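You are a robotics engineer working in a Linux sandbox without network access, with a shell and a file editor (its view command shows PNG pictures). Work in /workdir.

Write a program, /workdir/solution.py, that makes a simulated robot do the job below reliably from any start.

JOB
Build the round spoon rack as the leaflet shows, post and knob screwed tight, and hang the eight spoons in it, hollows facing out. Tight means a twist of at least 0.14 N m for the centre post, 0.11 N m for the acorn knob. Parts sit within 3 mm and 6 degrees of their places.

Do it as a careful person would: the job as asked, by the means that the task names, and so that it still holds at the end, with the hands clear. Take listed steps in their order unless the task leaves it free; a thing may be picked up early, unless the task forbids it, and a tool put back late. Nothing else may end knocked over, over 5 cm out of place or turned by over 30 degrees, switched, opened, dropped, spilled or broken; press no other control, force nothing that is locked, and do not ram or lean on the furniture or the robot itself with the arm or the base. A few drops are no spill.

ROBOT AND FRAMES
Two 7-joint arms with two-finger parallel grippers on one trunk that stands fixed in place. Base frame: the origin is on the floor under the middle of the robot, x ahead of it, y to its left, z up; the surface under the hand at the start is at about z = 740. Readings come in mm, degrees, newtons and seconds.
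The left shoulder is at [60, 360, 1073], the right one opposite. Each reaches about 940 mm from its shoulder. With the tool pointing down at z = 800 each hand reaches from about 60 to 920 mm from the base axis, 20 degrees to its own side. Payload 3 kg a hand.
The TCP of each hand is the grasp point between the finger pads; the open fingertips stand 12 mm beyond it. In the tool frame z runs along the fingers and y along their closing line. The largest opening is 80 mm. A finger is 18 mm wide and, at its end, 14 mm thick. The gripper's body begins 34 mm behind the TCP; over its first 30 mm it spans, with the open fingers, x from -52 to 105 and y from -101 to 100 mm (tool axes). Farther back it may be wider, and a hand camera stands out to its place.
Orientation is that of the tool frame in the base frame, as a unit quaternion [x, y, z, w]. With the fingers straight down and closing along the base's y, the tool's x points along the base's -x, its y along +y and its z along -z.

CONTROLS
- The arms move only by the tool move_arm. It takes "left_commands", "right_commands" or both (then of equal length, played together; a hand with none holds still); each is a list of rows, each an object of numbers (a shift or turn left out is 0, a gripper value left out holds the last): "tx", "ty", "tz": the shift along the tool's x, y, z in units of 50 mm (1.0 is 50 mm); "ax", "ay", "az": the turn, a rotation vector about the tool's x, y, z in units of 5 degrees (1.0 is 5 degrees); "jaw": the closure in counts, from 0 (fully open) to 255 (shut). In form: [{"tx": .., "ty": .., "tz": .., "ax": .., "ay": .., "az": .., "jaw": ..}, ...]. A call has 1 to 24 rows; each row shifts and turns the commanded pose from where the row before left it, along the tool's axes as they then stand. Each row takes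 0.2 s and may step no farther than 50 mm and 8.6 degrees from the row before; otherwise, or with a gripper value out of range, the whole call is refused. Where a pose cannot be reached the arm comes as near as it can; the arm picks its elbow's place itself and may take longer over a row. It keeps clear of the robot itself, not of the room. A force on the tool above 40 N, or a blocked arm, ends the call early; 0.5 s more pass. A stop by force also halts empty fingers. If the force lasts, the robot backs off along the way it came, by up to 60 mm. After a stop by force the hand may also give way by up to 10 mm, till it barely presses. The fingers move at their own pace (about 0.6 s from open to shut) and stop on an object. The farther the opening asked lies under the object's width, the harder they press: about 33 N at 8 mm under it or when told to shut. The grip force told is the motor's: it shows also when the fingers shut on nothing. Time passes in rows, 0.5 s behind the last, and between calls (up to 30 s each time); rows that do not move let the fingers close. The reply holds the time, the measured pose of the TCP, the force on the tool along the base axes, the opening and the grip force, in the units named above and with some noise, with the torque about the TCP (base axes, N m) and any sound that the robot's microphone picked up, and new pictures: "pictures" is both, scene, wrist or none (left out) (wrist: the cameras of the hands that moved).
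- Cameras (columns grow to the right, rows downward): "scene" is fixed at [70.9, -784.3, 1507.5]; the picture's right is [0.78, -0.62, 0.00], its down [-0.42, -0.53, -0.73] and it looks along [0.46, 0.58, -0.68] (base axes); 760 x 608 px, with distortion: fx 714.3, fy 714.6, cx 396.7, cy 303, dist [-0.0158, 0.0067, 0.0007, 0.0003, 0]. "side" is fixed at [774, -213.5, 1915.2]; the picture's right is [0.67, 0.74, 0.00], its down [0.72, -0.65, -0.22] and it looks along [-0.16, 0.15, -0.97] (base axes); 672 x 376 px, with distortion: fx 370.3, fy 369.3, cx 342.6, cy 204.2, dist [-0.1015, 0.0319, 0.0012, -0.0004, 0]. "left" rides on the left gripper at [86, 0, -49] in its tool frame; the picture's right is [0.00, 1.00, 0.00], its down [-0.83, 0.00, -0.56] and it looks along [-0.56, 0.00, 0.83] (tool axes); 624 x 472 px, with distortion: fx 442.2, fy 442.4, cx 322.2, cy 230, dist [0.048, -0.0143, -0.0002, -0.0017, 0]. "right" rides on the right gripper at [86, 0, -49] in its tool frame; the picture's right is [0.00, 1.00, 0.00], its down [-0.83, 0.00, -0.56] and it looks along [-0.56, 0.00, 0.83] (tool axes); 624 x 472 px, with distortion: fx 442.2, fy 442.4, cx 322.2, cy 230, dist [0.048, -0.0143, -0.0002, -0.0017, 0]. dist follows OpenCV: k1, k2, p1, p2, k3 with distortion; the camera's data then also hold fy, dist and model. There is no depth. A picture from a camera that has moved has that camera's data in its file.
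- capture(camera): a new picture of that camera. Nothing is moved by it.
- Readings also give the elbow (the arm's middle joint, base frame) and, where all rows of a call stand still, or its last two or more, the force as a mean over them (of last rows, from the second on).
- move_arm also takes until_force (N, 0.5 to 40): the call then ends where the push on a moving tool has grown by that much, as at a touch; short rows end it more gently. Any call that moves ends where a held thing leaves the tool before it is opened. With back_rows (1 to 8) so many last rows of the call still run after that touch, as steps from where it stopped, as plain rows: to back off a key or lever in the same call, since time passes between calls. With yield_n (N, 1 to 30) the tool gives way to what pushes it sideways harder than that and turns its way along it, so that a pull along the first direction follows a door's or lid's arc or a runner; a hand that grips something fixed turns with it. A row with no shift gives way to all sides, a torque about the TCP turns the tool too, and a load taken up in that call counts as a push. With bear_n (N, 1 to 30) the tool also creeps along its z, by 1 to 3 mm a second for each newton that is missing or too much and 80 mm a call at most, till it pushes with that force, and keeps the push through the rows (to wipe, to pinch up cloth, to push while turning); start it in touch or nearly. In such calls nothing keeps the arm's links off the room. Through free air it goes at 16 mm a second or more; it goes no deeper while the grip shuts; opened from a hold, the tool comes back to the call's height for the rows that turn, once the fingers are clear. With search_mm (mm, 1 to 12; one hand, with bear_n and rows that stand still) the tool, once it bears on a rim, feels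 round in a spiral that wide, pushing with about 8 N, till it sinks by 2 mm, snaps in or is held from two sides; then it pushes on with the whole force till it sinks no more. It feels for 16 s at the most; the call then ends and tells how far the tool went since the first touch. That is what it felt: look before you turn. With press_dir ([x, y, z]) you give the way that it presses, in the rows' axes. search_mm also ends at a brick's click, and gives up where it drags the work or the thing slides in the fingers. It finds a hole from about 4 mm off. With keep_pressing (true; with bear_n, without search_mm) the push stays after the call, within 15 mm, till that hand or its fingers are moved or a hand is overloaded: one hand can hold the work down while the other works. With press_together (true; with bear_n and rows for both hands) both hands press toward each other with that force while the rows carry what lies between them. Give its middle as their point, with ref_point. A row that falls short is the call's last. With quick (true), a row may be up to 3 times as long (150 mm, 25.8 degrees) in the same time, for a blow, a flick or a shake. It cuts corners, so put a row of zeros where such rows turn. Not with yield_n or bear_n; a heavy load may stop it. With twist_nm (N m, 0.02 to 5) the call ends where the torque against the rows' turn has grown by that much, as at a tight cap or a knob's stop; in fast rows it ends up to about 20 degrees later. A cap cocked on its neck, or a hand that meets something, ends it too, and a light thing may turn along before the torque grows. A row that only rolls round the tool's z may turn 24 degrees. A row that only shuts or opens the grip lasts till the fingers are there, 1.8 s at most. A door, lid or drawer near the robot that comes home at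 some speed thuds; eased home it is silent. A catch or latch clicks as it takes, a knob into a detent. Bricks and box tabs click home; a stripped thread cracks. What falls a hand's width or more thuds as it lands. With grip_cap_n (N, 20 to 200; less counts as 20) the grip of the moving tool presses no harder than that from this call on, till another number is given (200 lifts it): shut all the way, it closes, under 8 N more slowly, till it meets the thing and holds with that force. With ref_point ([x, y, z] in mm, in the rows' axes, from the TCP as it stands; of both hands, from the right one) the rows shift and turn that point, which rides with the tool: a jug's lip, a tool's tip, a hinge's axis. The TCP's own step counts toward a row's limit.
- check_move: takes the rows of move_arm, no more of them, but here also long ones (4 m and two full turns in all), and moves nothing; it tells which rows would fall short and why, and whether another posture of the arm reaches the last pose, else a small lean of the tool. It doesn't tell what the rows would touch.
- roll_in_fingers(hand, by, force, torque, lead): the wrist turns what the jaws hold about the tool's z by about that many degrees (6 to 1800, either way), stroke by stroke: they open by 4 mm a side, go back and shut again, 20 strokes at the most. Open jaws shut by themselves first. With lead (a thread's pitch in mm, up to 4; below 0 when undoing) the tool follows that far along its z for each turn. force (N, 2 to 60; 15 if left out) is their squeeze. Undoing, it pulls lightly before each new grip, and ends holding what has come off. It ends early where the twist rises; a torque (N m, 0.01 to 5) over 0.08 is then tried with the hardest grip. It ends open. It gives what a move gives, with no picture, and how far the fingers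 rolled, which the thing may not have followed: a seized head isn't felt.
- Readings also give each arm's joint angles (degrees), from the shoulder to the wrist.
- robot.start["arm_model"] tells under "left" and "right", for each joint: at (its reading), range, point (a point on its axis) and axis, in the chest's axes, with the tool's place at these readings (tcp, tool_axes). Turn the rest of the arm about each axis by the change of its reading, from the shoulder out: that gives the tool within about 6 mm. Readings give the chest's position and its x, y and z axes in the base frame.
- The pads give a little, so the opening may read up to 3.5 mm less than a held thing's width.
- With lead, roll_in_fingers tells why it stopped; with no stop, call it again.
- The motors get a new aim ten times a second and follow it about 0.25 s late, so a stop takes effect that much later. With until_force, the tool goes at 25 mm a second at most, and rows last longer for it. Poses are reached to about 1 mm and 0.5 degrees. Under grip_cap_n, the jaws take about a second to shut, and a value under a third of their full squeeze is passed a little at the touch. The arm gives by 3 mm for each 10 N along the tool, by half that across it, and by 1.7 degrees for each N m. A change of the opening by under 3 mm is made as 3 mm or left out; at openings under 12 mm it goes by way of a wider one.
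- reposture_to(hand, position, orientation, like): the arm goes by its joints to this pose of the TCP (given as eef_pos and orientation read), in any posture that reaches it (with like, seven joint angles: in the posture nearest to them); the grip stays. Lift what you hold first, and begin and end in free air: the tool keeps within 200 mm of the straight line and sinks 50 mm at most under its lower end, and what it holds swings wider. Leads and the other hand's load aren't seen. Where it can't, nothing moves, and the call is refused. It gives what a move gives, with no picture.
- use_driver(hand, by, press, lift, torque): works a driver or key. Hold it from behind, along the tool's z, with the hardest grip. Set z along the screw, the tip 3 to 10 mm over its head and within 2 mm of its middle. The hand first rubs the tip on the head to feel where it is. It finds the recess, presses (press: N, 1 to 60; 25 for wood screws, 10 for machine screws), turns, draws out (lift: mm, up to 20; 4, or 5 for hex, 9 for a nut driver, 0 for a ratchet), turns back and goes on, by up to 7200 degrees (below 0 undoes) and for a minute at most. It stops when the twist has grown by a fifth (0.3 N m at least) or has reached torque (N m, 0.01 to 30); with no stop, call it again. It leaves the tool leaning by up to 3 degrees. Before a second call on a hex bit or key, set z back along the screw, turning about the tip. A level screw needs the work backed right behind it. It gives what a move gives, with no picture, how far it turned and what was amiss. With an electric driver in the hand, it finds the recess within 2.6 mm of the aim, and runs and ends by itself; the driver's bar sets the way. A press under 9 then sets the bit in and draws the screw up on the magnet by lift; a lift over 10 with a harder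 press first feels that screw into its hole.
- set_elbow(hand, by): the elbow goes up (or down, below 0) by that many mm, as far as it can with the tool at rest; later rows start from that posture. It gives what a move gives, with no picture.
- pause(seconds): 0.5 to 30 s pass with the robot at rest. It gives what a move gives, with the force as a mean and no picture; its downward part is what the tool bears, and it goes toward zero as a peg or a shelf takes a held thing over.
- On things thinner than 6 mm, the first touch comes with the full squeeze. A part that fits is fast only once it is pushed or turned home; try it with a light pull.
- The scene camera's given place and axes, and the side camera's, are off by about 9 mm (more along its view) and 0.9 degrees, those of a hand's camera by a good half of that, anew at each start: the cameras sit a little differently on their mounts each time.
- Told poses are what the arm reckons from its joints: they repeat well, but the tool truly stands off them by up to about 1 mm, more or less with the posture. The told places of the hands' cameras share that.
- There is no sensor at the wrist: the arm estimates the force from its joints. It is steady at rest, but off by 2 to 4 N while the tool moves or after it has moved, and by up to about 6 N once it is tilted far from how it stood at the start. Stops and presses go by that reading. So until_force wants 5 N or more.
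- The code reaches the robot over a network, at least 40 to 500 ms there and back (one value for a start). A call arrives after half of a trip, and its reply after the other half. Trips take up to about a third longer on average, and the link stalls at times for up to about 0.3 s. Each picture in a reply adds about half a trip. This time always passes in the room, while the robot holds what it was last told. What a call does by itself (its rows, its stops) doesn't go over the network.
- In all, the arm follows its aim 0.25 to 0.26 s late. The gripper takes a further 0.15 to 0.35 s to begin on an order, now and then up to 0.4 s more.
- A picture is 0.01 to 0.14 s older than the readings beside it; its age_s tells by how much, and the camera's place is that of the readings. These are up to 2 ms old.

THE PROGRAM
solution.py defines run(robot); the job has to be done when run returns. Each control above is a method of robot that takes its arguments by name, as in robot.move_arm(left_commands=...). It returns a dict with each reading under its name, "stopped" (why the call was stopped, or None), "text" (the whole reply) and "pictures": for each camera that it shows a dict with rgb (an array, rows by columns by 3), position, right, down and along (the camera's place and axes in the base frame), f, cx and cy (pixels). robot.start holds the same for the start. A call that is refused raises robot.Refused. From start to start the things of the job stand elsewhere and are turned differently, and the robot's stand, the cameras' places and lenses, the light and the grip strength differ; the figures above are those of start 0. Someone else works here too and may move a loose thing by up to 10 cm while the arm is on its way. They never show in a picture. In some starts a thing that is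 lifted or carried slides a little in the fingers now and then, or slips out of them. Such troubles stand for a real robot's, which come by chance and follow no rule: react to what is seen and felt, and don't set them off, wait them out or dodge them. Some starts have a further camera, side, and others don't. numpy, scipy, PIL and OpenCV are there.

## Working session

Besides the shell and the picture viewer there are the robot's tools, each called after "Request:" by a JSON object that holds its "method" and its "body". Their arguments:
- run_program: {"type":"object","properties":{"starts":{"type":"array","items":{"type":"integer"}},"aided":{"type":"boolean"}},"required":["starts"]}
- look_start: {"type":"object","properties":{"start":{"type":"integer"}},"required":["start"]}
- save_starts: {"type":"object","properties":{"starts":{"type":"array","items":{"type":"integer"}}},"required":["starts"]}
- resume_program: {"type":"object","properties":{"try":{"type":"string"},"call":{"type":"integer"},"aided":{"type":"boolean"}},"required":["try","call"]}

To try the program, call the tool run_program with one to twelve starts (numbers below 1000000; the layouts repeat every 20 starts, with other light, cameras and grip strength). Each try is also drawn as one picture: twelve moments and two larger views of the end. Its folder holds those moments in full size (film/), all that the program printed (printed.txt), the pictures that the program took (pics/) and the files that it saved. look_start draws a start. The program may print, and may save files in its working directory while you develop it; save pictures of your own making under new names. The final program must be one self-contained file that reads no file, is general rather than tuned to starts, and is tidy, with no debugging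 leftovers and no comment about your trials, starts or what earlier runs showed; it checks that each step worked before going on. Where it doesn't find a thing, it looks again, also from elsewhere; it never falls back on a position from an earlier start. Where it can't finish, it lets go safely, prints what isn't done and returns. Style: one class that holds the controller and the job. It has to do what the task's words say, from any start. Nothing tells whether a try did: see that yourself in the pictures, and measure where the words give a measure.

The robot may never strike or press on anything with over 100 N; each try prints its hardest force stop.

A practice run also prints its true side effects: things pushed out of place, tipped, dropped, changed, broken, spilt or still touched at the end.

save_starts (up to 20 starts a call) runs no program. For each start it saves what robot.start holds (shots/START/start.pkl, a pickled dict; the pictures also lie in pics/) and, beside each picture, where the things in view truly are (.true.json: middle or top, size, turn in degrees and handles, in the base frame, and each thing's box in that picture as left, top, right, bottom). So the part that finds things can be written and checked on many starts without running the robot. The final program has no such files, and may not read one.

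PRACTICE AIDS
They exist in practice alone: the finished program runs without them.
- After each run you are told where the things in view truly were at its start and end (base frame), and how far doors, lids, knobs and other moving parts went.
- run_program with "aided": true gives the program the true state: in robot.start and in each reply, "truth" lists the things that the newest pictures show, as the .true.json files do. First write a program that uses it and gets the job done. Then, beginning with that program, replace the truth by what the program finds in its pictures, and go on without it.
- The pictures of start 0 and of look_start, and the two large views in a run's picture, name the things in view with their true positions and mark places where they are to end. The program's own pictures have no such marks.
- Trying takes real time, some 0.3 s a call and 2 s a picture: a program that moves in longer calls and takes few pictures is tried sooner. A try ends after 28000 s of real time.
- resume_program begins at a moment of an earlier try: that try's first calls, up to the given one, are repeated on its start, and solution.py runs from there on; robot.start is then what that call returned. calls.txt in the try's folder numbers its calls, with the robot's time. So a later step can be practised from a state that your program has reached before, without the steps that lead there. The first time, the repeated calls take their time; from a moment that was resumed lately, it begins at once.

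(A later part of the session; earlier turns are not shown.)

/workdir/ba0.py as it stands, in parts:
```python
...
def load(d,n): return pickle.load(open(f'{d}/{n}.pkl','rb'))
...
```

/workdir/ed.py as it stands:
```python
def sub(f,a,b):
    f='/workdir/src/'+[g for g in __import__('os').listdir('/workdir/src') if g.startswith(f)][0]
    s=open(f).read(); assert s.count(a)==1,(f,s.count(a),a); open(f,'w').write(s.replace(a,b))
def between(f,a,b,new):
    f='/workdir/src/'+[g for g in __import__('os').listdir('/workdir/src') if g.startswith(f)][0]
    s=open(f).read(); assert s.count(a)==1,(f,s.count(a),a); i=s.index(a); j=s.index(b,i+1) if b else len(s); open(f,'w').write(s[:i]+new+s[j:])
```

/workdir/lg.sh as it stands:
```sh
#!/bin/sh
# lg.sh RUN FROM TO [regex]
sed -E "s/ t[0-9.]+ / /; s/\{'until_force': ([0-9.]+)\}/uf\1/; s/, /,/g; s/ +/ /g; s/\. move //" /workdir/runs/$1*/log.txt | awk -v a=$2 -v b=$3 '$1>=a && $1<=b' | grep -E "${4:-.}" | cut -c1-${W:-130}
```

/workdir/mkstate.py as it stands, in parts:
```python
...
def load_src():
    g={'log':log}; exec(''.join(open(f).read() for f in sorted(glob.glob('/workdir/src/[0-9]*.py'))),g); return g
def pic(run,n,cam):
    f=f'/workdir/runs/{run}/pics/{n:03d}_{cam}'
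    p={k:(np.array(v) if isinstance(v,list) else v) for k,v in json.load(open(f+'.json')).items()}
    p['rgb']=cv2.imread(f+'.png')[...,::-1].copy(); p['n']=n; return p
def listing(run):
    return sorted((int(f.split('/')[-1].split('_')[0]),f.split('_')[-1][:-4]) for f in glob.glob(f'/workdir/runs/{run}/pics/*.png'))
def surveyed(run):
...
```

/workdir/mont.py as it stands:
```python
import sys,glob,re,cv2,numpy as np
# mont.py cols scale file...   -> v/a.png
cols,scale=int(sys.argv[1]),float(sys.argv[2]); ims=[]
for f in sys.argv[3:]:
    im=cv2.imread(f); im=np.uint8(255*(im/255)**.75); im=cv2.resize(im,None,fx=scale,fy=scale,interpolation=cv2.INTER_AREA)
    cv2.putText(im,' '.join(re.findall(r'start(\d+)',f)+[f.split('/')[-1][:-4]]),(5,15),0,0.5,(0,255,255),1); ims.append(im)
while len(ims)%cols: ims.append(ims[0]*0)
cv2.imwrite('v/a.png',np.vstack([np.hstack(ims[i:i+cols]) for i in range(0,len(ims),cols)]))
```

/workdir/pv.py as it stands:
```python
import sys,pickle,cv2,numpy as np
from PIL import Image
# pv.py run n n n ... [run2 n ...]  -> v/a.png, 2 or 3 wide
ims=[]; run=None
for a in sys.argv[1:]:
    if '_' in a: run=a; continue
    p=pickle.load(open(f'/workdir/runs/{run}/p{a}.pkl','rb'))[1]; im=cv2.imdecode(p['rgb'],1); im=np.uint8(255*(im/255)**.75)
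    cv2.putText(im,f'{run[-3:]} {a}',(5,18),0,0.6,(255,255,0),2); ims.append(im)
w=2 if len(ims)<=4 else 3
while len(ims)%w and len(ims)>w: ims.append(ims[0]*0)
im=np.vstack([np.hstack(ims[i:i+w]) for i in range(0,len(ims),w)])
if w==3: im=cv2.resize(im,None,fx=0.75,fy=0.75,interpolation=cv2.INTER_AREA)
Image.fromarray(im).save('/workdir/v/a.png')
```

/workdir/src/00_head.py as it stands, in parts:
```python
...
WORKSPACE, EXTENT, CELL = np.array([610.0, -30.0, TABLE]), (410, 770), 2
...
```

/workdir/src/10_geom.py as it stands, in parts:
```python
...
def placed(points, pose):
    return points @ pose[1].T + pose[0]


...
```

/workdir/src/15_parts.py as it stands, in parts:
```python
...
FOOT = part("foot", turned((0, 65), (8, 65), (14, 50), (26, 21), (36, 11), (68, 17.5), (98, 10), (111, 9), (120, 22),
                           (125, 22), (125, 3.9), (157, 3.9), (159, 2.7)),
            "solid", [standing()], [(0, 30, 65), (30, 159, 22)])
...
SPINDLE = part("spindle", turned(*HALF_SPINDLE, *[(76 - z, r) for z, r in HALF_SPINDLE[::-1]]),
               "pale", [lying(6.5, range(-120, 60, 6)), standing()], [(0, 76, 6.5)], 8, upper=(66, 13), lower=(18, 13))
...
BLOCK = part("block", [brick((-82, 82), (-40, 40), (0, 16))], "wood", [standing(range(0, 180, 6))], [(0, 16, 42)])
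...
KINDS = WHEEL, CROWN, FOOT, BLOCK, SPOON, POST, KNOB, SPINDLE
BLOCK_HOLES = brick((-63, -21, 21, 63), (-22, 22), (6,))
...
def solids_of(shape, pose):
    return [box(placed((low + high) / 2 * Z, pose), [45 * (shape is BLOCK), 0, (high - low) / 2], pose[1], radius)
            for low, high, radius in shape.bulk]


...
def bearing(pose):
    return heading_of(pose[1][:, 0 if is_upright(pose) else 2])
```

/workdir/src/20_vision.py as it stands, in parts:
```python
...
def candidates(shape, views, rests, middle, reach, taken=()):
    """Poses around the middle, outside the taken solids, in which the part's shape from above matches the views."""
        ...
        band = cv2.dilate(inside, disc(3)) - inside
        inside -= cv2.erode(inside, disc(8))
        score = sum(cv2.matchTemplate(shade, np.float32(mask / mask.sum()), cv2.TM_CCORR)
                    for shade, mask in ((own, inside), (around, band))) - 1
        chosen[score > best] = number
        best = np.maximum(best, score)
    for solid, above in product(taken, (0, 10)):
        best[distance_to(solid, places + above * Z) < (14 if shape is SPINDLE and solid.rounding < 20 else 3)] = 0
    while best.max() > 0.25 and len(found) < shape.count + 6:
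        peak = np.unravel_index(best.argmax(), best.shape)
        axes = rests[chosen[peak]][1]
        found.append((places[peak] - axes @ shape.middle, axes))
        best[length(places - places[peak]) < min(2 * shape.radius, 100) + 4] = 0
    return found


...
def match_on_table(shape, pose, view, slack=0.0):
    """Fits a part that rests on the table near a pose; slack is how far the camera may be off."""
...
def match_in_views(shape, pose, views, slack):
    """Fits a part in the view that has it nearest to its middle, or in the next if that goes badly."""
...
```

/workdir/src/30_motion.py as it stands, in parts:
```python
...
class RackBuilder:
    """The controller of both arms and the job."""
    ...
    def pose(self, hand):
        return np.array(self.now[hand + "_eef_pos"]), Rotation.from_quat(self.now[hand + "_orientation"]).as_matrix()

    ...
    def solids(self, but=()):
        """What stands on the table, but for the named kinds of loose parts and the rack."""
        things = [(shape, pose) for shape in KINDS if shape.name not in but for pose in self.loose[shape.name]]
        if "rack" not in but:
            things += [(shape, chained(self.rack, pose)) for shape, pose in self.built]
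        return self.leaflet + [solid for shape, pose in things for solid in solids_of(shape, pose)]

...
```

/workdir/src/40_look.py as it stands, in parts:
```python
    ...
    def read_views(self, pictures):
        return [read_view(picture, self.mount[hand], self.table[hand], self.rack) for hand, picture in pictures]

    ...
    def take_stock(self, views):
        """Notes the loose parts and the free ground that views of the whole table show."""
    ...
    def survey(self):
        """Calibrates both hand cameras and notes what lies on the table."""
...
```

Request:
{"method": "resume_program", "body": {"try": "058_start198", "call": 52}}

```text
start 198: the program ran to its end; ended at 142 s after 9 calls; force stops 0; side effects: none; picture: runs/062_start198/film.png
truly, at the start (base frame, mm): spoon rack foot middle [619.0, 73.0, 819.0], turned 42.0 degrees; large spoon wheel middle [618.0, -171.0, 753.0], turned -90.0 degrees; small crown wheel middle [465.0, -444.0, 751.0], turned 55.0 degrees; boxwood spindle middle [416.0, -69.0, 784.0], turned -89.0 degrees; boxwood spindle middle [417.0, -111.0, 784.0], turned -89.0 degrees; boxwood spindle middle [417.0, -153.0, 784.0], turned -89.0 degrees; boxwood spindle middle [418.0, -195.0, 784.0], turned -89.0 degrees; boxwood spindle middle [460.0, -68.0, 784.0], turned -89.0 degrees; boxwood spindle middle [461.0, -110.0, 784.0], turned -89.0 degrees; boxwood spindle middle [461.0, -152.0, 784.0], turned -89.0 degrees; boxwood spindle middle [462.0, -194.0, 784.0], turned -89.0 degrees; boxwood spoon middle [445.0, 416.0, 756.0], turned -96.0 degrees; boxwood spoon middle [439.0, 358.0, 756.0], turned -96.0 degrees; boxwood spoon middle [433.0, 301.0, 756.0], turned -96.0 degrees; boxwood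 spoon middle [426.0, 243.0, 756.0], turned -96.0 degrees; boxwood spoon middle [645.0, 389.0, 756.0], turned -93.0 degrees
truly, at the end (base frame, mm): spoon rack foot middle [619.0, 73.0, 819.0], turned 42.0 degrees; large spoon wheel middle [618.0, -171.0, 753.0], turned -90.0 degrees; small crown wheel middle [465.0, -444.0, 751.0], turned 55.0 degrees; boxwood spindle middle [416.0, -69.0, 784.0], turned -89.0 degrees; boxwood spindle middle [417.0, -111.0, 784.0], turned -89.0 degrees; boxwood spindle middle [417.0, -153.0, 784.0], turned -89.0 degrees; boxwood spindle middle [418.0, -195.0, 784.0], turned -89.0 degrees; boxwood spindle middle [460.0, -68.0, 784.0], turned -89.0 degrees; boxwood spindle middle [461.0, -110.0, 784.0], turned -89.0 degrees; boxwood spindle middle [461.0, -152.0, 784.0], turned -89.0 degrees; boxwood spindle middle [462.0, -194.0, 784.0], turned -89.0 degrees; boxwood spoon middle [445.0, 416.0, 756.0], turned -96.0 degrees; boxwood spoon middle [439.0, 358.0, 756.0], turned -96.0 degrees; boxwood spoon middle [433.0, 301.0, 756.0], turned -96.0 degrees; boxwood spoon middle [426.0, 243.0, 756.0], turned -96.0 degrees; boxwood spoon middle [645.0, 389.0, 756.0], turned -93.0 degrees
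```

```bash
cd /workdir && W=220 ./lg.sh 062 0 2000; python3 pv.py 062_start198 $(ls runs/062_start198/p*.pkl | sed -E 's/.*\/p([0-9]+).pkl/\1/' | sort -n)
```

```text
 1 ([338.4,-6.0,756.0],<x150.1 z[49.2,-28.3,-8.0]>) {pose=([338.9,-6.2,756.0],<x148.4 z[48.3,-29.8,-8.0]>) marks=0 outline=0.87}
 2 l [340.6,-7.9,813.7] F[0.3,0.8,1.8] Tz-0.02 w46.0 q[21,19,28,143,-24,22,40] 
 3 > home_in left [0.0,0.0,0.0] [341.4,-7.8,758.1] <x148.5 z[0.1,0.1,-57.3]> (14,6)
 4 l [340.9,-8.1,772.3] F[0.7,1.6,1.5] Tz0.14 w46.0 q[27,26,21,141,-31,17,44] uf14 
 5 l [341.5,-7.9,764.2] F[-0.9,1.2,2.3] Tz0.19 w46.0 q[28,27,19,140,-32,16,45] uf14 
 5 < home_in = [341.8,-7.3,758.1]
 6 l [341.5,-7.8,758.7] F[-1.3,-0.6,1.7] Tz0.22 w46.0 q[28,28,18,140,-33,16,46] uf10 
 8 l [341.4,-7.8,758.7] F[-1.2,-0.6,2.1] Tz0.22 w0.0 q[28,28,18,140,-33,16,46] 
```

View /workdir/v/a.png

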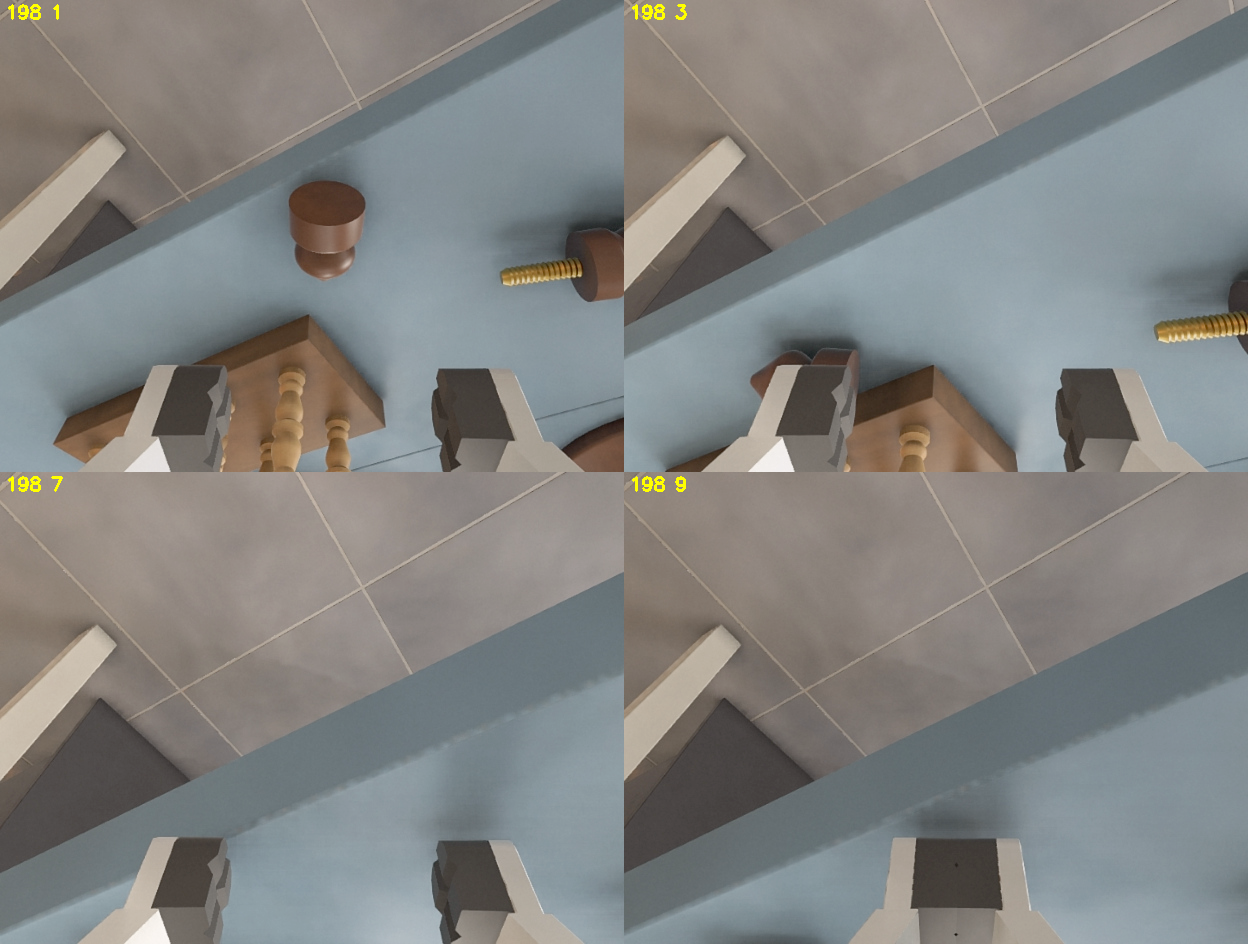

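```bash
cd /workdir && cat > t4.py <<'E'
from mkstate import *
g=load_src(); globals().update(g)
run=sys.argv[1]
b=RackBuilder(Record(start=pickle.load(open(glob.glob('/workdir/shots/*/start.pkl')[0],'rb'))))
vars(b).update(pickle.load(open(f'runs/{run}/survey.pkl','rb')))
seq=[x for x in listing(run) if x[0]>0][:8]; print(seq)
vs=b.read_views([(c,pic(run,n,c)) for n,c in seq])
blk=b.loose['block'][0]; print(blk[0],bearing(blk))
for h in placed(BLOCK_HOLES,blk):
    m=match_in_views(SPINDLE,(h,np.eye(3)),vs,0)
    print(np.round(h),round(m.outline,2),np.round(m.pose[0]),[round(float(match_on_table(SPINDLE,(h,np.eye(3)),v).outline),2) for v in vs])
E
python3 t4.py 058_start198; python3 mont.py 1 1.6 runs/058_start198/pics/$(ls runs/058_start198/pics | grep right | sort -n | sed -n 2p)
```

```text
[(5, 'left'), (7, 'left'), (10, 'left'), (12, 'left'), (18, 'right'), (20, 'right'), (23, 'right'), (25, 'right')]
[ 499.77387535 -780.96776874  740.        ] 89.76691505742504
[ 522. -844.  746.] 0.0 [ 522. -844.  746.] [0.0, 0.0, 0.0, 0.0, 0.0, 0.0, 0.0, 0.0]
[ 478. -844.  746.] 0.15 [ 479. -840.  746.] [0.0, 0.0, 0.0, 0.0, 0.0, 0.0, 0.0, 0.15]
[ 522. -802.  746.] 0.0 [ 522. -802.  746.] [0.0, 0.0, 0.0, 0.0, 0.0, 0.0, 0.0, 0.0]
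[ 478. -802.  746.] 0.05 [ 475. -802.  746.] [0.0, 0.0, 0.0, 0.0, 0.0, 0.0, 0.0, 0.05]
[ 522. -760.  746.] 0.0 [ 522. -760.  746.] [0.0, 0.0, 0.0, 0.0, 0.0, 0.0, 0.0, 0.0]
[ 478. -760.  746.] 0.22 [ 468. -760.  746.] [0.0, 0.0, 0.0, 0.0, 0.0, 0.0, 0.0, 0.22]
[ 522. -718.  746.] 0.05 [ 522. -719.  746.] [0.0, 0.0, 0.0, 0.0, 0.0, 0.0, 0.0, 0.05]
[ 478. -718.  746.] 0.05 [ 477. -718.  746.] [0.0, 0.0, 0.0, 0.0, 0.0, 0.0, 0.0, 0.05]
```

View /workdir/v/a.png

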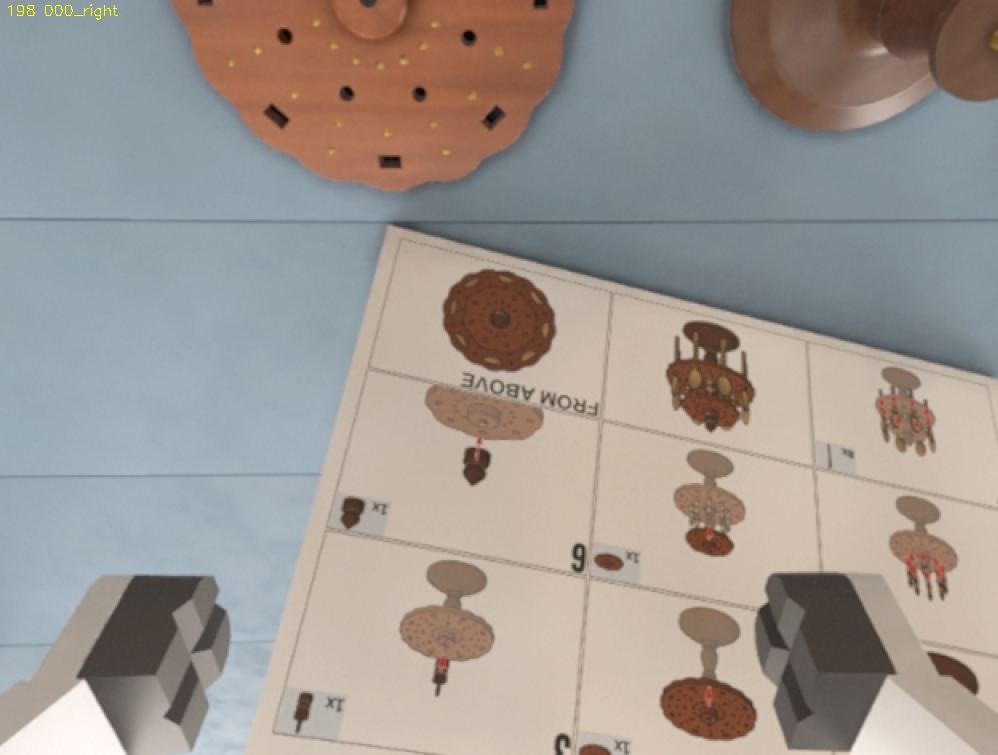

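```bash
cd /workdir && cat > t4.py <<'E'
from mkstate import *
g=load_src(); globals().update(g)
from multiprocessing import Pool
def one(run):
    b=RackBuilder(Record(start=pickle.load(open(glob.glob('/workdir/shots/*/start.pkl')[0],'rb'))))
    import os
    if not os.path.exists(f'runs/{run}/survey.pkl'): surveyed(run)
    vars(b).update(pickle.load(open(f'runs/{run}/survey.pkl','rb')))
    seq=[x for x in listing(run) if x[0]>0][:8]
    vs=b.read_views([(c,pic(run,n,c)) for n,c in seq])
    s=run[4:]+' '+''.join(str(len(v)) for v in b.loose.values())
    b.take_stock(vs); s+=' '+''.join(str(len(v)) for v in b.loose.values())
    for shape in (BLOCK,FOOT):
        b2=[so for k in KINDS[:KINDS.index(shape) if 0 else [k is shape for k in KINDS].index(True)] for p in b.loose[k.name] for so in solids_of(k,p)]+b.leaflet
        s+=' | '+' '.join('%s %.2f'%(np.round(m.pose[0][:2]).astype(int).tolist(),m.outline) for p in candidates(shape,vs,shape.rests[0],WORKSPACE,EXTENT,b2) for m in [match_in_views(shape,p,vs,0)] if m.outline>0.3)
    return s
with Pool(4) as p: print('\n'.join(p.map(one,[d.split('/')[-1] for d in sorted(glob.glob('runs/058_*')+glob.glob('runs/054_*'))])))
E
nproc; time python3 t4.py; python3 mont.py 2 1 runs/058_start198/pics/{018,025}_right.png
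```

```text
2
Still running in the background as job /tmp/bash_jobs.1000/931321dad124 (pid 8455).
```

View /workdir/v/a.png

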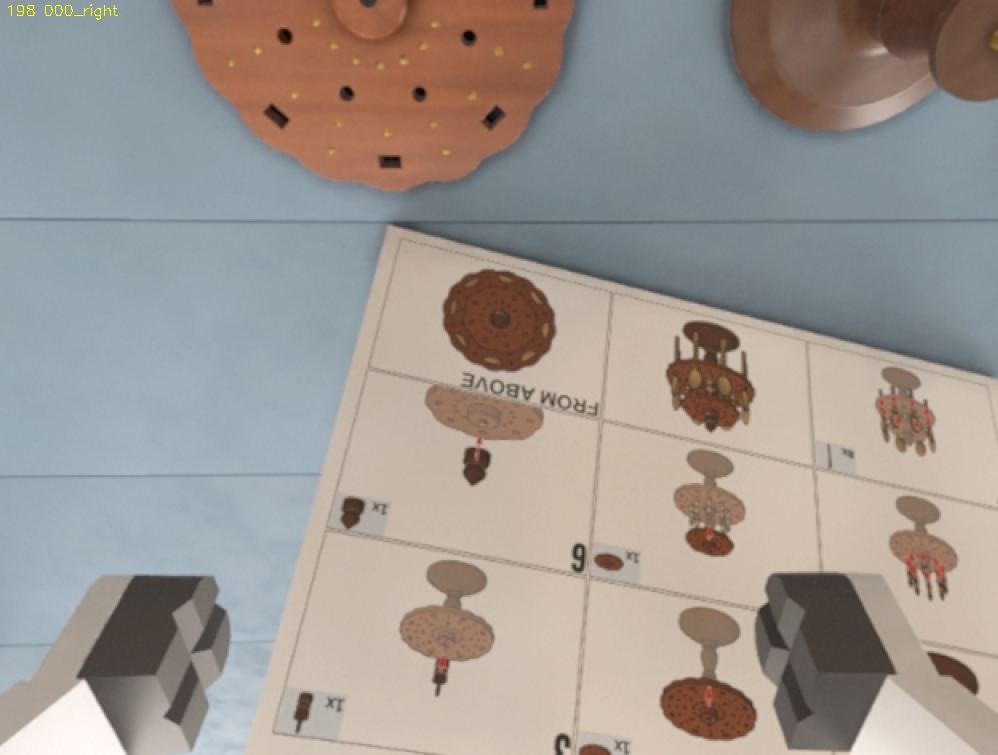

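```bash
cat /tmp/bash_jobs.1000/931321dad124/std{out,err}
```

```text
2
start180 11118118 11118118 | [509, -278] 0.95 [546, 193] 0.37 | [691, -97] 0.98 [563, -564] 0.66
start181 11118118 11118118 | [318, -287] 0.84 | [469, -23] 0.98
start182 11118118 11118118 | [353, -288] 0.91 [586, 180] 0.35 [581, 292] 0.32 | [484, -96] 0.98
start183 11118118 11118118 | [465, -289] 0.93 [516, 188] 0.39 [498, 289] 0.34 | [657, -110] 0.98
start184 11118118 11118118 | [411, -209] 0.97 [668, 149] 0.30 | [596, -12] 0.98
start185 11118118 11118118 | [439, -255] 0.92 [463, 201] 0.30 [649, 153] 0.31 | [580, -60] 0.98
start186 11118118 11118118 | [392, -250] 0.91 [646, 170] 0.30 | [554, -174] 0.97 [469, -566] 0.81
start187 11118118 11118118 | [453, -193] 0.97 [566, 231] 0.35 [562, 338] 0.32 [474, -740] 0.45 [656, -748] 0.34 | [553, 45] 0.98
start188 11118118 11118118 | [427, -281] 0.96 | [622, -41] 0.98
start189 11118118 11118118 | [384, -388] 0.92 [618, 145] 0.31 [598, 40] 0.33 | [565, -205] 0.98
start190 11118118 11118118 | [394, -302] 0.92 | [616, -19] 0.98
start191 11118118 11118118 | [448, -261] 0.90 [486, 176] 0.36 [485, 290] 0.33 | [677, -11] 0.96
start192 11118118 11118118 | [391, -194] 0.92 [503, -783] 0.58 | [622, 38] 0.98
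start193 11118118 11118118 | [422, -177] 0.93 [504, -780] 0.57 [860, -745] 0.36 | [590, 4] 0.98
start194 11118118 11118118 | [457, -294] 0.91 [694, 146] 0.30 [497, 199] 0.39 | [622, -93] 0.98
start195 11118118 11118118 | [430, -349] 0.93 [451, 164] 0.37 [448, -250] 0.33 | [594, -178] 0.98 [545, -598] 0.55
start196 11118118 11118118 | [361, -359] 0.86 [589, 189] 0.34 [580, 82] 0.30 | [559, -119] 0.98
start197 11118118 11118118 | [300, -242] 0.84 [531, 123] 0.39 [534, 225] 0.38 | [489, -77] 0.98 [547, 225] 0.32
start198 11118113 11118113 | [439, -132] 0.85 [500, -781] 0.94 [806, -746] 0.37 | [619, 72] 0.98
start199 11118118 11118118 | [458, -276] 0.96 [505, 226] 0.39 | [666, -71] 0.98
start200 11117118 11117118 | [512, -278] 0.94 [838, 263] 0.37 | [694, -95] 0.95 [561, -563] 0.48 [551, 250] 0.30
start201 11118118 11118118 | [319, -286] 0.83 | [469, -24] 0.98
start202 11118118 11118118 | [352, -288] 0.96 [586, 182] 0.31 [582, 289] 0.31 | [483, -96] 0.98
start203 11118118 11118118 | [462, -289] 0.91 [703, 137] 0.31 [516, 187] 0.41 [498, 287] 0.35 | [657, -111] 0.98

real	9m58.165s
user	19m0.223s
sys	0m31.412s
```

View /workdir/v/a.png

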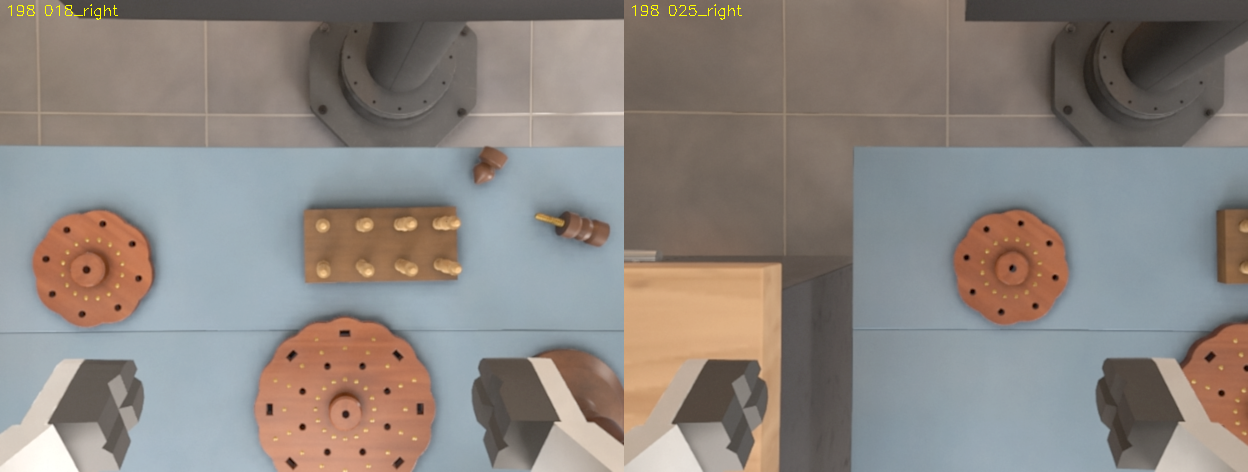

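```bash
cd /workdir && cat > t4.py <<'E'
from mkstate import *
src=''.join(open(f).read() for f in sorted(glob.glob('/workdir/src/[0-9]*.py'))).replace("        axes = rests[chosen[peak]][1]\n","        axes = rests[chosen[peak]][1]; print('%.2f'%best.max(),np.round(places[peak][:2]),end=' ')\n")
exec(src)
for run in ['054_start181','054_start187','058_start192','058_start193','058_start197','058_start198','058_start201']:
    b=RackBuilder(Record(start=pickle.load(open(glob.glob('/workdir/shots/*/start.pkl')[0],'rb'))))
    vars(b).update(pickle.load(open(f'runs/{run}/survey.pkl','rb')))
    vs=b.read_views([(c,pic(run,n,c)) for n,c in [x for x in listing(run) if x[0]>0][:8]])
    candidates(BLOCK,vs,BLOCK.rests[0],WORKSPACE,EXTENT,b.solids(but=('block','spindle','spoon','post','knob'))); print()
E
time python3 t4.py
```

```text
0.79 [ 317. -287.] 0.47 [359. 205.] 0.40 [560. 223.] 
0.82 [ 452. -191.] 0.41 [392. 292.] 0.41 [575. 229.] 0.37 [572. 340.] 0.35 [ 893. -788.] 0.28 [ 473. -737.] 0.27 [ 653. -746.] 
0.82 [ 389. -194.] 0.41 [644. 316.] 0.41 [437. 346.] 0.38 [ 500. -776.] 0.32 [ 872. -785.] 
0.85 [ 422. -176.] 0.42 [647. 316.] 0.41 [461. 355.] 0.38 [ 503. -773.] 0.34 [ 857. -743.] 0.25 [461. 466.] 
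0.78 [ 296. -239.] 0.45 [332. 226.] 0.41 [530. 118.] 0.39 [533. 229.] 
0.88 [ 440. -131.] 0.44 [ 497. -776.] 0.42 [641. 301.] 0.42 [437. 328.] 0.33 [ 803. -743.] 
0.77 [ 317. -287.] 0.47 [362. 205.] 0.42 [554. 166.] 0.39 [566. 277.] 
real	0m4.623s
user	0m4.706s
sys	0m0.183s
```

```bash
cd /workdir && python3 - <<'E'
exec(open('ed.py').read())
sub('20',"while best.max() > 0.25 and","while best.max() > (0.55 if shape is BLOCK else 0.25) and")
E
grep -H STOP runs/0[45]*/log.txt | grep -v 'force on the tool chan' | sed -E 's/ +/ /g; s/q\[[^]]*\]//' | cut -c6-260 | grep -v 'left the tool' | tail -30
```

```text
048_start124/log.txt: 314 . move r [632.0, -54.9, 933.6] F[-1.0, 0.3, 2.6] Tz0.32 w11.8  t524.7 {'until_force': 20} STOP stopped in row 3 (right hand): the force on the tool passed its limit at 40 N (the readings are from after the 
051_start132/log.txt: 980 . move r [577.2, 59.3, 1002.1] F[-1.7, 1.2, -2.4] Tz0.15 w12.2  t1769.8 STOP stopped in row 4 (right hand): the force on the tool passed its limit at 80 N (the readings are from after the 
052_start150/log.txt: 170 . move r [380.7, -44.1, 781.7] F[-2.0, 0.9, -0.4] Tz0.01 w25.2  t334.7 {'until_force': 6} STOP stopped in row 6 (right hand): the force on the tool passed its limit at 40 N (the readings are from after the 
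053_start165/log.txt: 408 . move r [531.3, -43.7, 933.4] F[0.1, -0.7, 2.1] Tz0.29 w11.6  t683.2 {'until_force': 20} STOP stopped in row 4 (right hand): the force on the tool passed its limit at 40 N (the readings are from after the 
056_start158/log.txt: 390 . move r [617.5, 72.2, 933.7] F[-2.6, 3.7, 0.3] Tz-0.03 w25.4  t629.8 {'twist_nm': 0.2} STOP stopped in row 4 (right hand): the torque grew by the amount asked; the commanded pose is now the measured one 
056_start158/log.txt: 471 . move r [618.2, 72.5, 933.7] F[-1.4, 2.7, 0.7] Tz-0.11 w25.4  t744.8 {'twist_nm': 0.2} STOP stopped in row 4 (right hand): the torque grew by the amount asked; the commanded pose is now the measured one 
056_start158/log.txt: 552 . move r [619.8, 71.5, 934.4] F[-1.7, 3.5, -0.7] Tz-0.22 w25.4  t861.2 {'twist_nm': 0.2} STOP stopped in row 2 (right hand): the torque grew by the amount asked; the commanded pose is now the measured one 
056_start158/log.txt: 585 . move r [618.8, 78.4, 933.0] F[-2.9, 1.5, 5.3] Tz-0.23 w25.7  t913.4 STOP stopped in row 2 (right hand): the force on the tool passed its limit at 52 N (the readings are from after the 
056_start158/log.txt: 621 . move r [622.3, 79.0, 929.5] F[-3.0, 0.8, 0.7] Tz-0.09 w25.4  t967.6 {'twist_nm': 0.45} STOP stopped in row 3 (right hand): the torque grew by the amount asked; the commanded pose is now the measured one 
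056_start158/log.txt: 627 . move r [623.1, 81.7, 929.2] F[-1.1, 2.9, -0.3] Tz-0.1 w25.4  t974.4 {'twist_nm': 0.3} STOP stopped in row 3 (right hand): the torque grew by the amount asked; the commanded pose is now the measured one 
056_start158/log.txt: 633 . move r [623.7, 82.4, 929.4] F[-2.6, 2.8, 1.2] Tz-0.08 w25.4  t980.8 {'twist_nm': 0.2} STOP stopped in row 2 (right hand): the torque grew by the amount asked; the commanded pose is now the measured one 
056_start158/log.txt: 656 . move r [624.8, 83.3, 929.3] F[-2.9, 3.4, -1.4] Tz-0.16 w26.1  t1016.6 STOP stopped in row 2 (right hand): the force on the tool passed its limit at 65 N (the readings are from after the 
056_start158/log.txt: 676 . move r [625.6, 87.5, 929.2] F[-0.7, 2.3, 4.9] Tz-0.1 w25.7  t1048.6 STOP stopped in row 2 (right hand): the force on the tool passed its limit at 56 N (the readings are from after the 
056_start158/log.txt: 696 . move r [628.8, 90.0, 929.0] F[-2.8, -0.7, 3.5] Tz-0.05 w26.1  t1077.6 {'twist_nm': 0.6} STOP stopped in row 4 (right hand): the torque grew by the amount asked; the commanded pose is now the measured one 
056_start158/log.txt: 708 . move r [631.3, 91.0, 929.2] F[-6.3, 3.0, 2.2] Tz-0.36 w25.7  t1092.2 {'twist_nm': 0.3} STOP stopped in row 3 (right hand): the torque grew by the amount asked; the commanded pose is now the measured one 
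056_start158/log.txt: 714 . move r [632.2, 92.1, 929.3] F[-5.9, 1.2, 3.4] Tz-0.34 w25.4  t1098.7 {'twist_nm': 0.2} STOP stopped in row 2 (right hand): the torque grew by the amount asked; the commanded pose is now the measured one 
```

```bash
cd /workdir && W=200 ./lg.sh 051_start132 966 984; grep -H STOP runs/0*/log.txt | grep 'passed its limit' | sed -E 's/ +/ /g; s/q\[[^]]*\]//; s/stopped.*limit at//; s/\(the read.*//' | cut -c6-200 | grep -v 056_
```

```text
 966 . repo l [549.1,7.6,1061.1] F[0.4,-3.6,-1.7] Tz-0.16 w11.7 q[22,23,12,88,7,89,-20] 
 967 . repo l [570.9,135.4,1034.0] F[0.7,-1.5,-0.6] Tz-0.15 w11.7 q[-3,35,15,85,37,111,-92] 
 968 . repo l [538.3,199.3,915.3] F[1.1,-0.8,-2.2] Tz-0.13 w11.7 q[-14,44,13,99,48,109,-147] 
 968 < present = -130
 969 . repo r [602.3,-287.5,1158.1] F[-0.8,-1.9,0.2] Tz0.13 w33.0 q[8,-3,2,109,-9,74,-12] 
 970 . repo r [533.6,193.4,1023.0] F[0.7,-0.5,-0.5] Tz0.24 w33.0 q[39,36,14,74,-9,71,4] 
 971 r [533.2,193.6,993.6] F[-1.0,-1.3,-1.0] Tz0.09 w33.0 q[39,38,14,77,-9,67,4] 
 971 > home_in right [0.0,0.0,0.0] [533.5,193.6,963.5] <x-130.0 z[0.1,0.1,-57.3]> (10,0)
 972 r [533.2,194.0,973.6] F[-0.6,-0.5,0.4] Tz0.13 w33.0 q[39,38,14,78,-10,65,4] uf14 
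 973 r [533.8,193.2,963.6] F[-0.3,-1.9,1.5] Tz0.11 w33.0 q[39,39,14,78,-10,64,4] uf14 
 973 < home_in = [533.4,193.5,963.5]
 973 > close_on right spindle ([533.5,193.7,897.5],<x-130.3 z[-0.1,-0.1,57.3]>) 66.00 13
 974 r [533.5,193.4,963.8] F[-0.7,-1.5,2.4] Tz0.09 w11.7 q[39,39,14,78,-10,64,4] 
 975 l [538.5,199.2,915.2] F[0.5,-1.4,-2.4] Tz-0.13 w33.7 q[-14,44,13,99,48,109,-147] 
 976 l [595.2,268.7,914.9] F[0.6,-3.2,-2.6] Tz-0.17 w33.7 q[-18,54,12,81,45,118,-142] 
 977 . repo l [330.1,560.0,1150.0] F[2.6,-1.6,0.4] Tz0.0 w33.7 q[-20,-42,-13,144,-9,77,-28] 
 977 > come_over ((9.00,([573.8,57.0,867.0],<x-83.6 z[0.0,0.0,57.3]>),-196.07),(8.25,([573.8,57.0,867.0],<x-83.6 z[0.0,0.0,57.3]>),-181.07),(7.50,([573.8,57.0,867.0],<x-83.6 z[0.0,0.0,57.3]>),-166.07)
 978 . repo r [551.5,92.0,1047.8] F[0.7,-0.4,0.0] Tz0.16 w11.7 q[38,22,6,92,-3,66,44] 
 979 . repo r [573.5,56.6,1019.0] F[-0.3,-1.4,-1.5] Tz0.17 w11.7 q[36,22,3,96,-1,62,56] 
 979 < come_over = 12
 979 > fit_in ([-19.1,-46.2,2.0],<x0.0 z[0.0,0.0,57.3]>) -16.07 10.00 20
 980 r [577.2,59.3,1002.1] F[-1.7,1.2,-2.4] Tz0.15 w12.2 q[36,23,3,97,-1,59,56] STOP stopped in row 4 (right hand): the force on the tool passed its limit at 80 N (the readings are from after the 
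 980 > check_rack
 981 < check_rack = view981
 981 > see_load right view981
 981 < see_load = {pose=([564.9,64.4,946.0],<x163.8 z[11.7,-3.8,56.0]>) marks=0 outline=0.86 worth=0.86}
 981 > insert ([573.9,56.6,867.0],<x-83.7 z[0.0,0.0,57.3]>) -16.07 10.00 20 [0.0,0.0,0.0]
 981 > home_in right [13.6,0.6,56.0] [573.9,56.6,877.0] <x163.5 z[12.3,-3.1,-55.9]> (11,7,3)
 982 r [576.3,59.7,994.0] F[-1.5,-2.5,-1.2] Tz0.02 w12.2 q[38,22,2,101,-6,53,59] uf14 STOP stopped in row 6 (right hand): the force on the tool changed by as much as was asked; the commanded pose now 
 982 ! home_in Trouble the right hand met something on its way down
 982 ! insert Trouble the right hand met something on its way down
 982 ! fit_in Trouble the right hand met something on its way down
 982 ! mount_spindle Trouble the right hand met something on its way down
 982 > back_off
 982 < attempt = False
 982 wall 2358 cpu 314 {'reposture_to': 981,'capture': 170,'move_arm': 731}
 982 > attempt <lambda>
 982 > set_down right
 982 > put_down right [438.0,-100.0,740.0] ((0,742.00,<x44.5 z[-32.3,-32.9,34.0]>),(0,742.00,<x89.5 z[0.5,-46.1,34.0]>),(0,742.00,<x134.5 z[32.9,-32.3,34.0]>),(0,742.00,<x179.5 z[46.1,0.5,34.0]>),(0,7
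 983 . repo r [406.7,23.8,883.2] F[1.0,-0.2,0.0] Tz0.15 w12.1 q[28,17,13,128,37,49,47] ['heard: thud']
 984 . repo r [403.4,-56.4,845.8] F[-0.6,-3.3,2.4] Tz0.0 w12.1 q[19,17,11,136,48,52,36] 
027_start0/log.txt: 194 . repo r [697.5, -127.5, 949.4] F[-2.5, 2.8, 2.6] Tz0.0 w39.4  t284.0 STOP  54 N 
036_start41/log.txt: 149 . move l [493.1, 436.1, 752.9] F[0.0, -0.5, -1.6] Tz0.21 w10.1  t252.4 {'until_force': 6} STOP  40 N 
038_start54/log.txt: 160 . move r [666.1, -301.4, 770.9] F[0.0, -0.7, -2.0] Tz0.14 w33.1  t308.4 STOP  174 N 
038_start57/log.txt: 180 . move r [487.1, -78.0, 891.0] F[-0.5, 0.3, -0.9] Tz0.08 w33.2  t342.3 {'until_force': 8} STOP  40 N 
048_start124/log.txt: 314 . move r [632.0, -54.9, 933.6] F[-1.0, 0.3, 2.6] Tz0.32 w11.8  t524.7 {'until_force': 20} STOP  40 N 
051_start132/log.txt: 980 . move r [577.2, 59.3, 1002.1] F[-1.7, 1.2, -2.4] Tz0.15 w12.2  t1769.8 STOP  80 N 
052_start150/log.txt: 170 . move r [380.7, -44.1, 781.7] F[-2.0, 0.9, -0.4] Tz0.01 w25.2  t334.7 {'until_force': 6} STOP  40 N 
053_start165/log.txt: 408 . move r [531.3, -43.7, 933.4] F[0.1, -0.7, 2.1] Tz0.29 w11.6  t683.2 {'until_force': 20} STOP  40 N 
```

```bash
cd /workdir && W=330 ./lg.sh 038_start54 152 168
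```

```text
 152 r [622.9,-94.8,954.4] F[0.3,0.5,-0.1] Tz0.09 w53.8 q[23,20,2,109,-1,51,26] 
 153 . repo r [633.4,-142.7,958.5] F[-0.4,0.7,-0.6] Tz0.06 w53.8 q[20,18,0,112,0,50,24] 
 154 . repo r [656.4,-295.2,806.3] F[0.8,0.6,0.5] Tz0.15 w53.8 q[5,32,1,116,-1,32,20] 
 156 r [657.2,-297.1,776.5] F[0.0,0.2,-0.1] Tz-0.09 w53.8 q[5,36,1,115,-1,29,20] 
 156 > home_in right [0.0,0.0,0.0] [657.7,-297.1,766.0] <x167.0 z[0.0,0.0,-57.3]> (14,6)
 157 r [657.5,-297.1,779.5] F[-0.1,0.0,-0.3] Tz0.0 w53.8 q[5,36,1,115,-1,29,20] uf14 
 158 r [657.5,-297.2,771.9] F[0.4,-0.1,0.6] Tz0.1 w53.8 q[5,37,1,114,-1,29,20] uf14 
 158 < home_in = [658.0,-297.0,766.0]
 159 r [657.4,-297.1,765.7] F[0.3,0.2,0.3] Tz-0.01 w53.8 q[5,38,1,114,-1,28,20] uf10 
 159 > close_on right wheel ([657.7,-297.1,740.0],<x9.5 z[0.0,0.0,57.3]>) 26 36 1.50
 160 r [666.1,-301.4,770.9] F[0.0,-0.7,-2.0] Tz0.14 w33.1 q[5,38,0,114,-1,27,20] STOP stopped in row 1 (right hand): the force on the tool passed its limit at 174 N (the readings are from after th 
 161 r [665.3,-302.1,802.8] F[-0.5,-0.4,-2.1] Tz-0.03 w33.1 q[5,33,0,115,-1,30,20] 
 162 r [663.4,-301.8,836.4] F[-0.2,-0.4,-2.0] Tz0.1 w33.1 q[5,29,0,116,-1,34,20] 
 162 < pick = True
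 162 > come_over ((0,([622.1,-94.7,865.0],<x0.0 z[0.0,0.0,57.3]>),0)) ([0.0,0.0,69.0])
 163 . repo r [677.5,-203.8,988.4] F[-0.9,-0.6,-2.7] Tz-0.07 w33.1 q[11,19,4,106,-2,54,22] 
 164 . repo r [631.8,-94.5,964.7] F[-0.2,-0.7,-1.6] Tz0.07 w33.1 q[18,20,8,108,-4,51,28] 
 164 < come_over = 0
 165 > see_load right view165
 165 < see_load = {pose=([614.1,-95.5,925.1],<x21.9 z[12.3,0.3,56.0]>) marks=3 outline=0.00 worth=0.23}
 165 > insert ([622.1,-94.7,865.0],<x0.0 z[0.0,0.0,57.3]>) 0 34.00 8 [0.0,0.0,0.0]
 165 > home_in right [10.0,-0.0,30.7] [622.1,-94.7,899.0] <x-179.8 z[1.5,0.1,-57.3]> (11,7,3)
 166 r [631.5,-95.0,940.5] F[-0.2,-0.6,-1.6] Tz0.16 w33.1 q[18,22,8,109,-5,48,28] uf14 
 167 r [631.2,-94.1,936.3] F[0.0,-0.1,-2.1] Tz-0.03 w33.1 q[18,22,8,110,-5,47,28] uf14 
 168 r [631.8,-94.9,933.0] F[-0.3,-0.3,-2.2] Tz0.02 w33.1 q[18,23,8,110,-5,47,28] uf14 
 168 < home_in = [631.1,-94.9,929.9]
 168 > lower right [631.1,-94.9,895.9] 8
```

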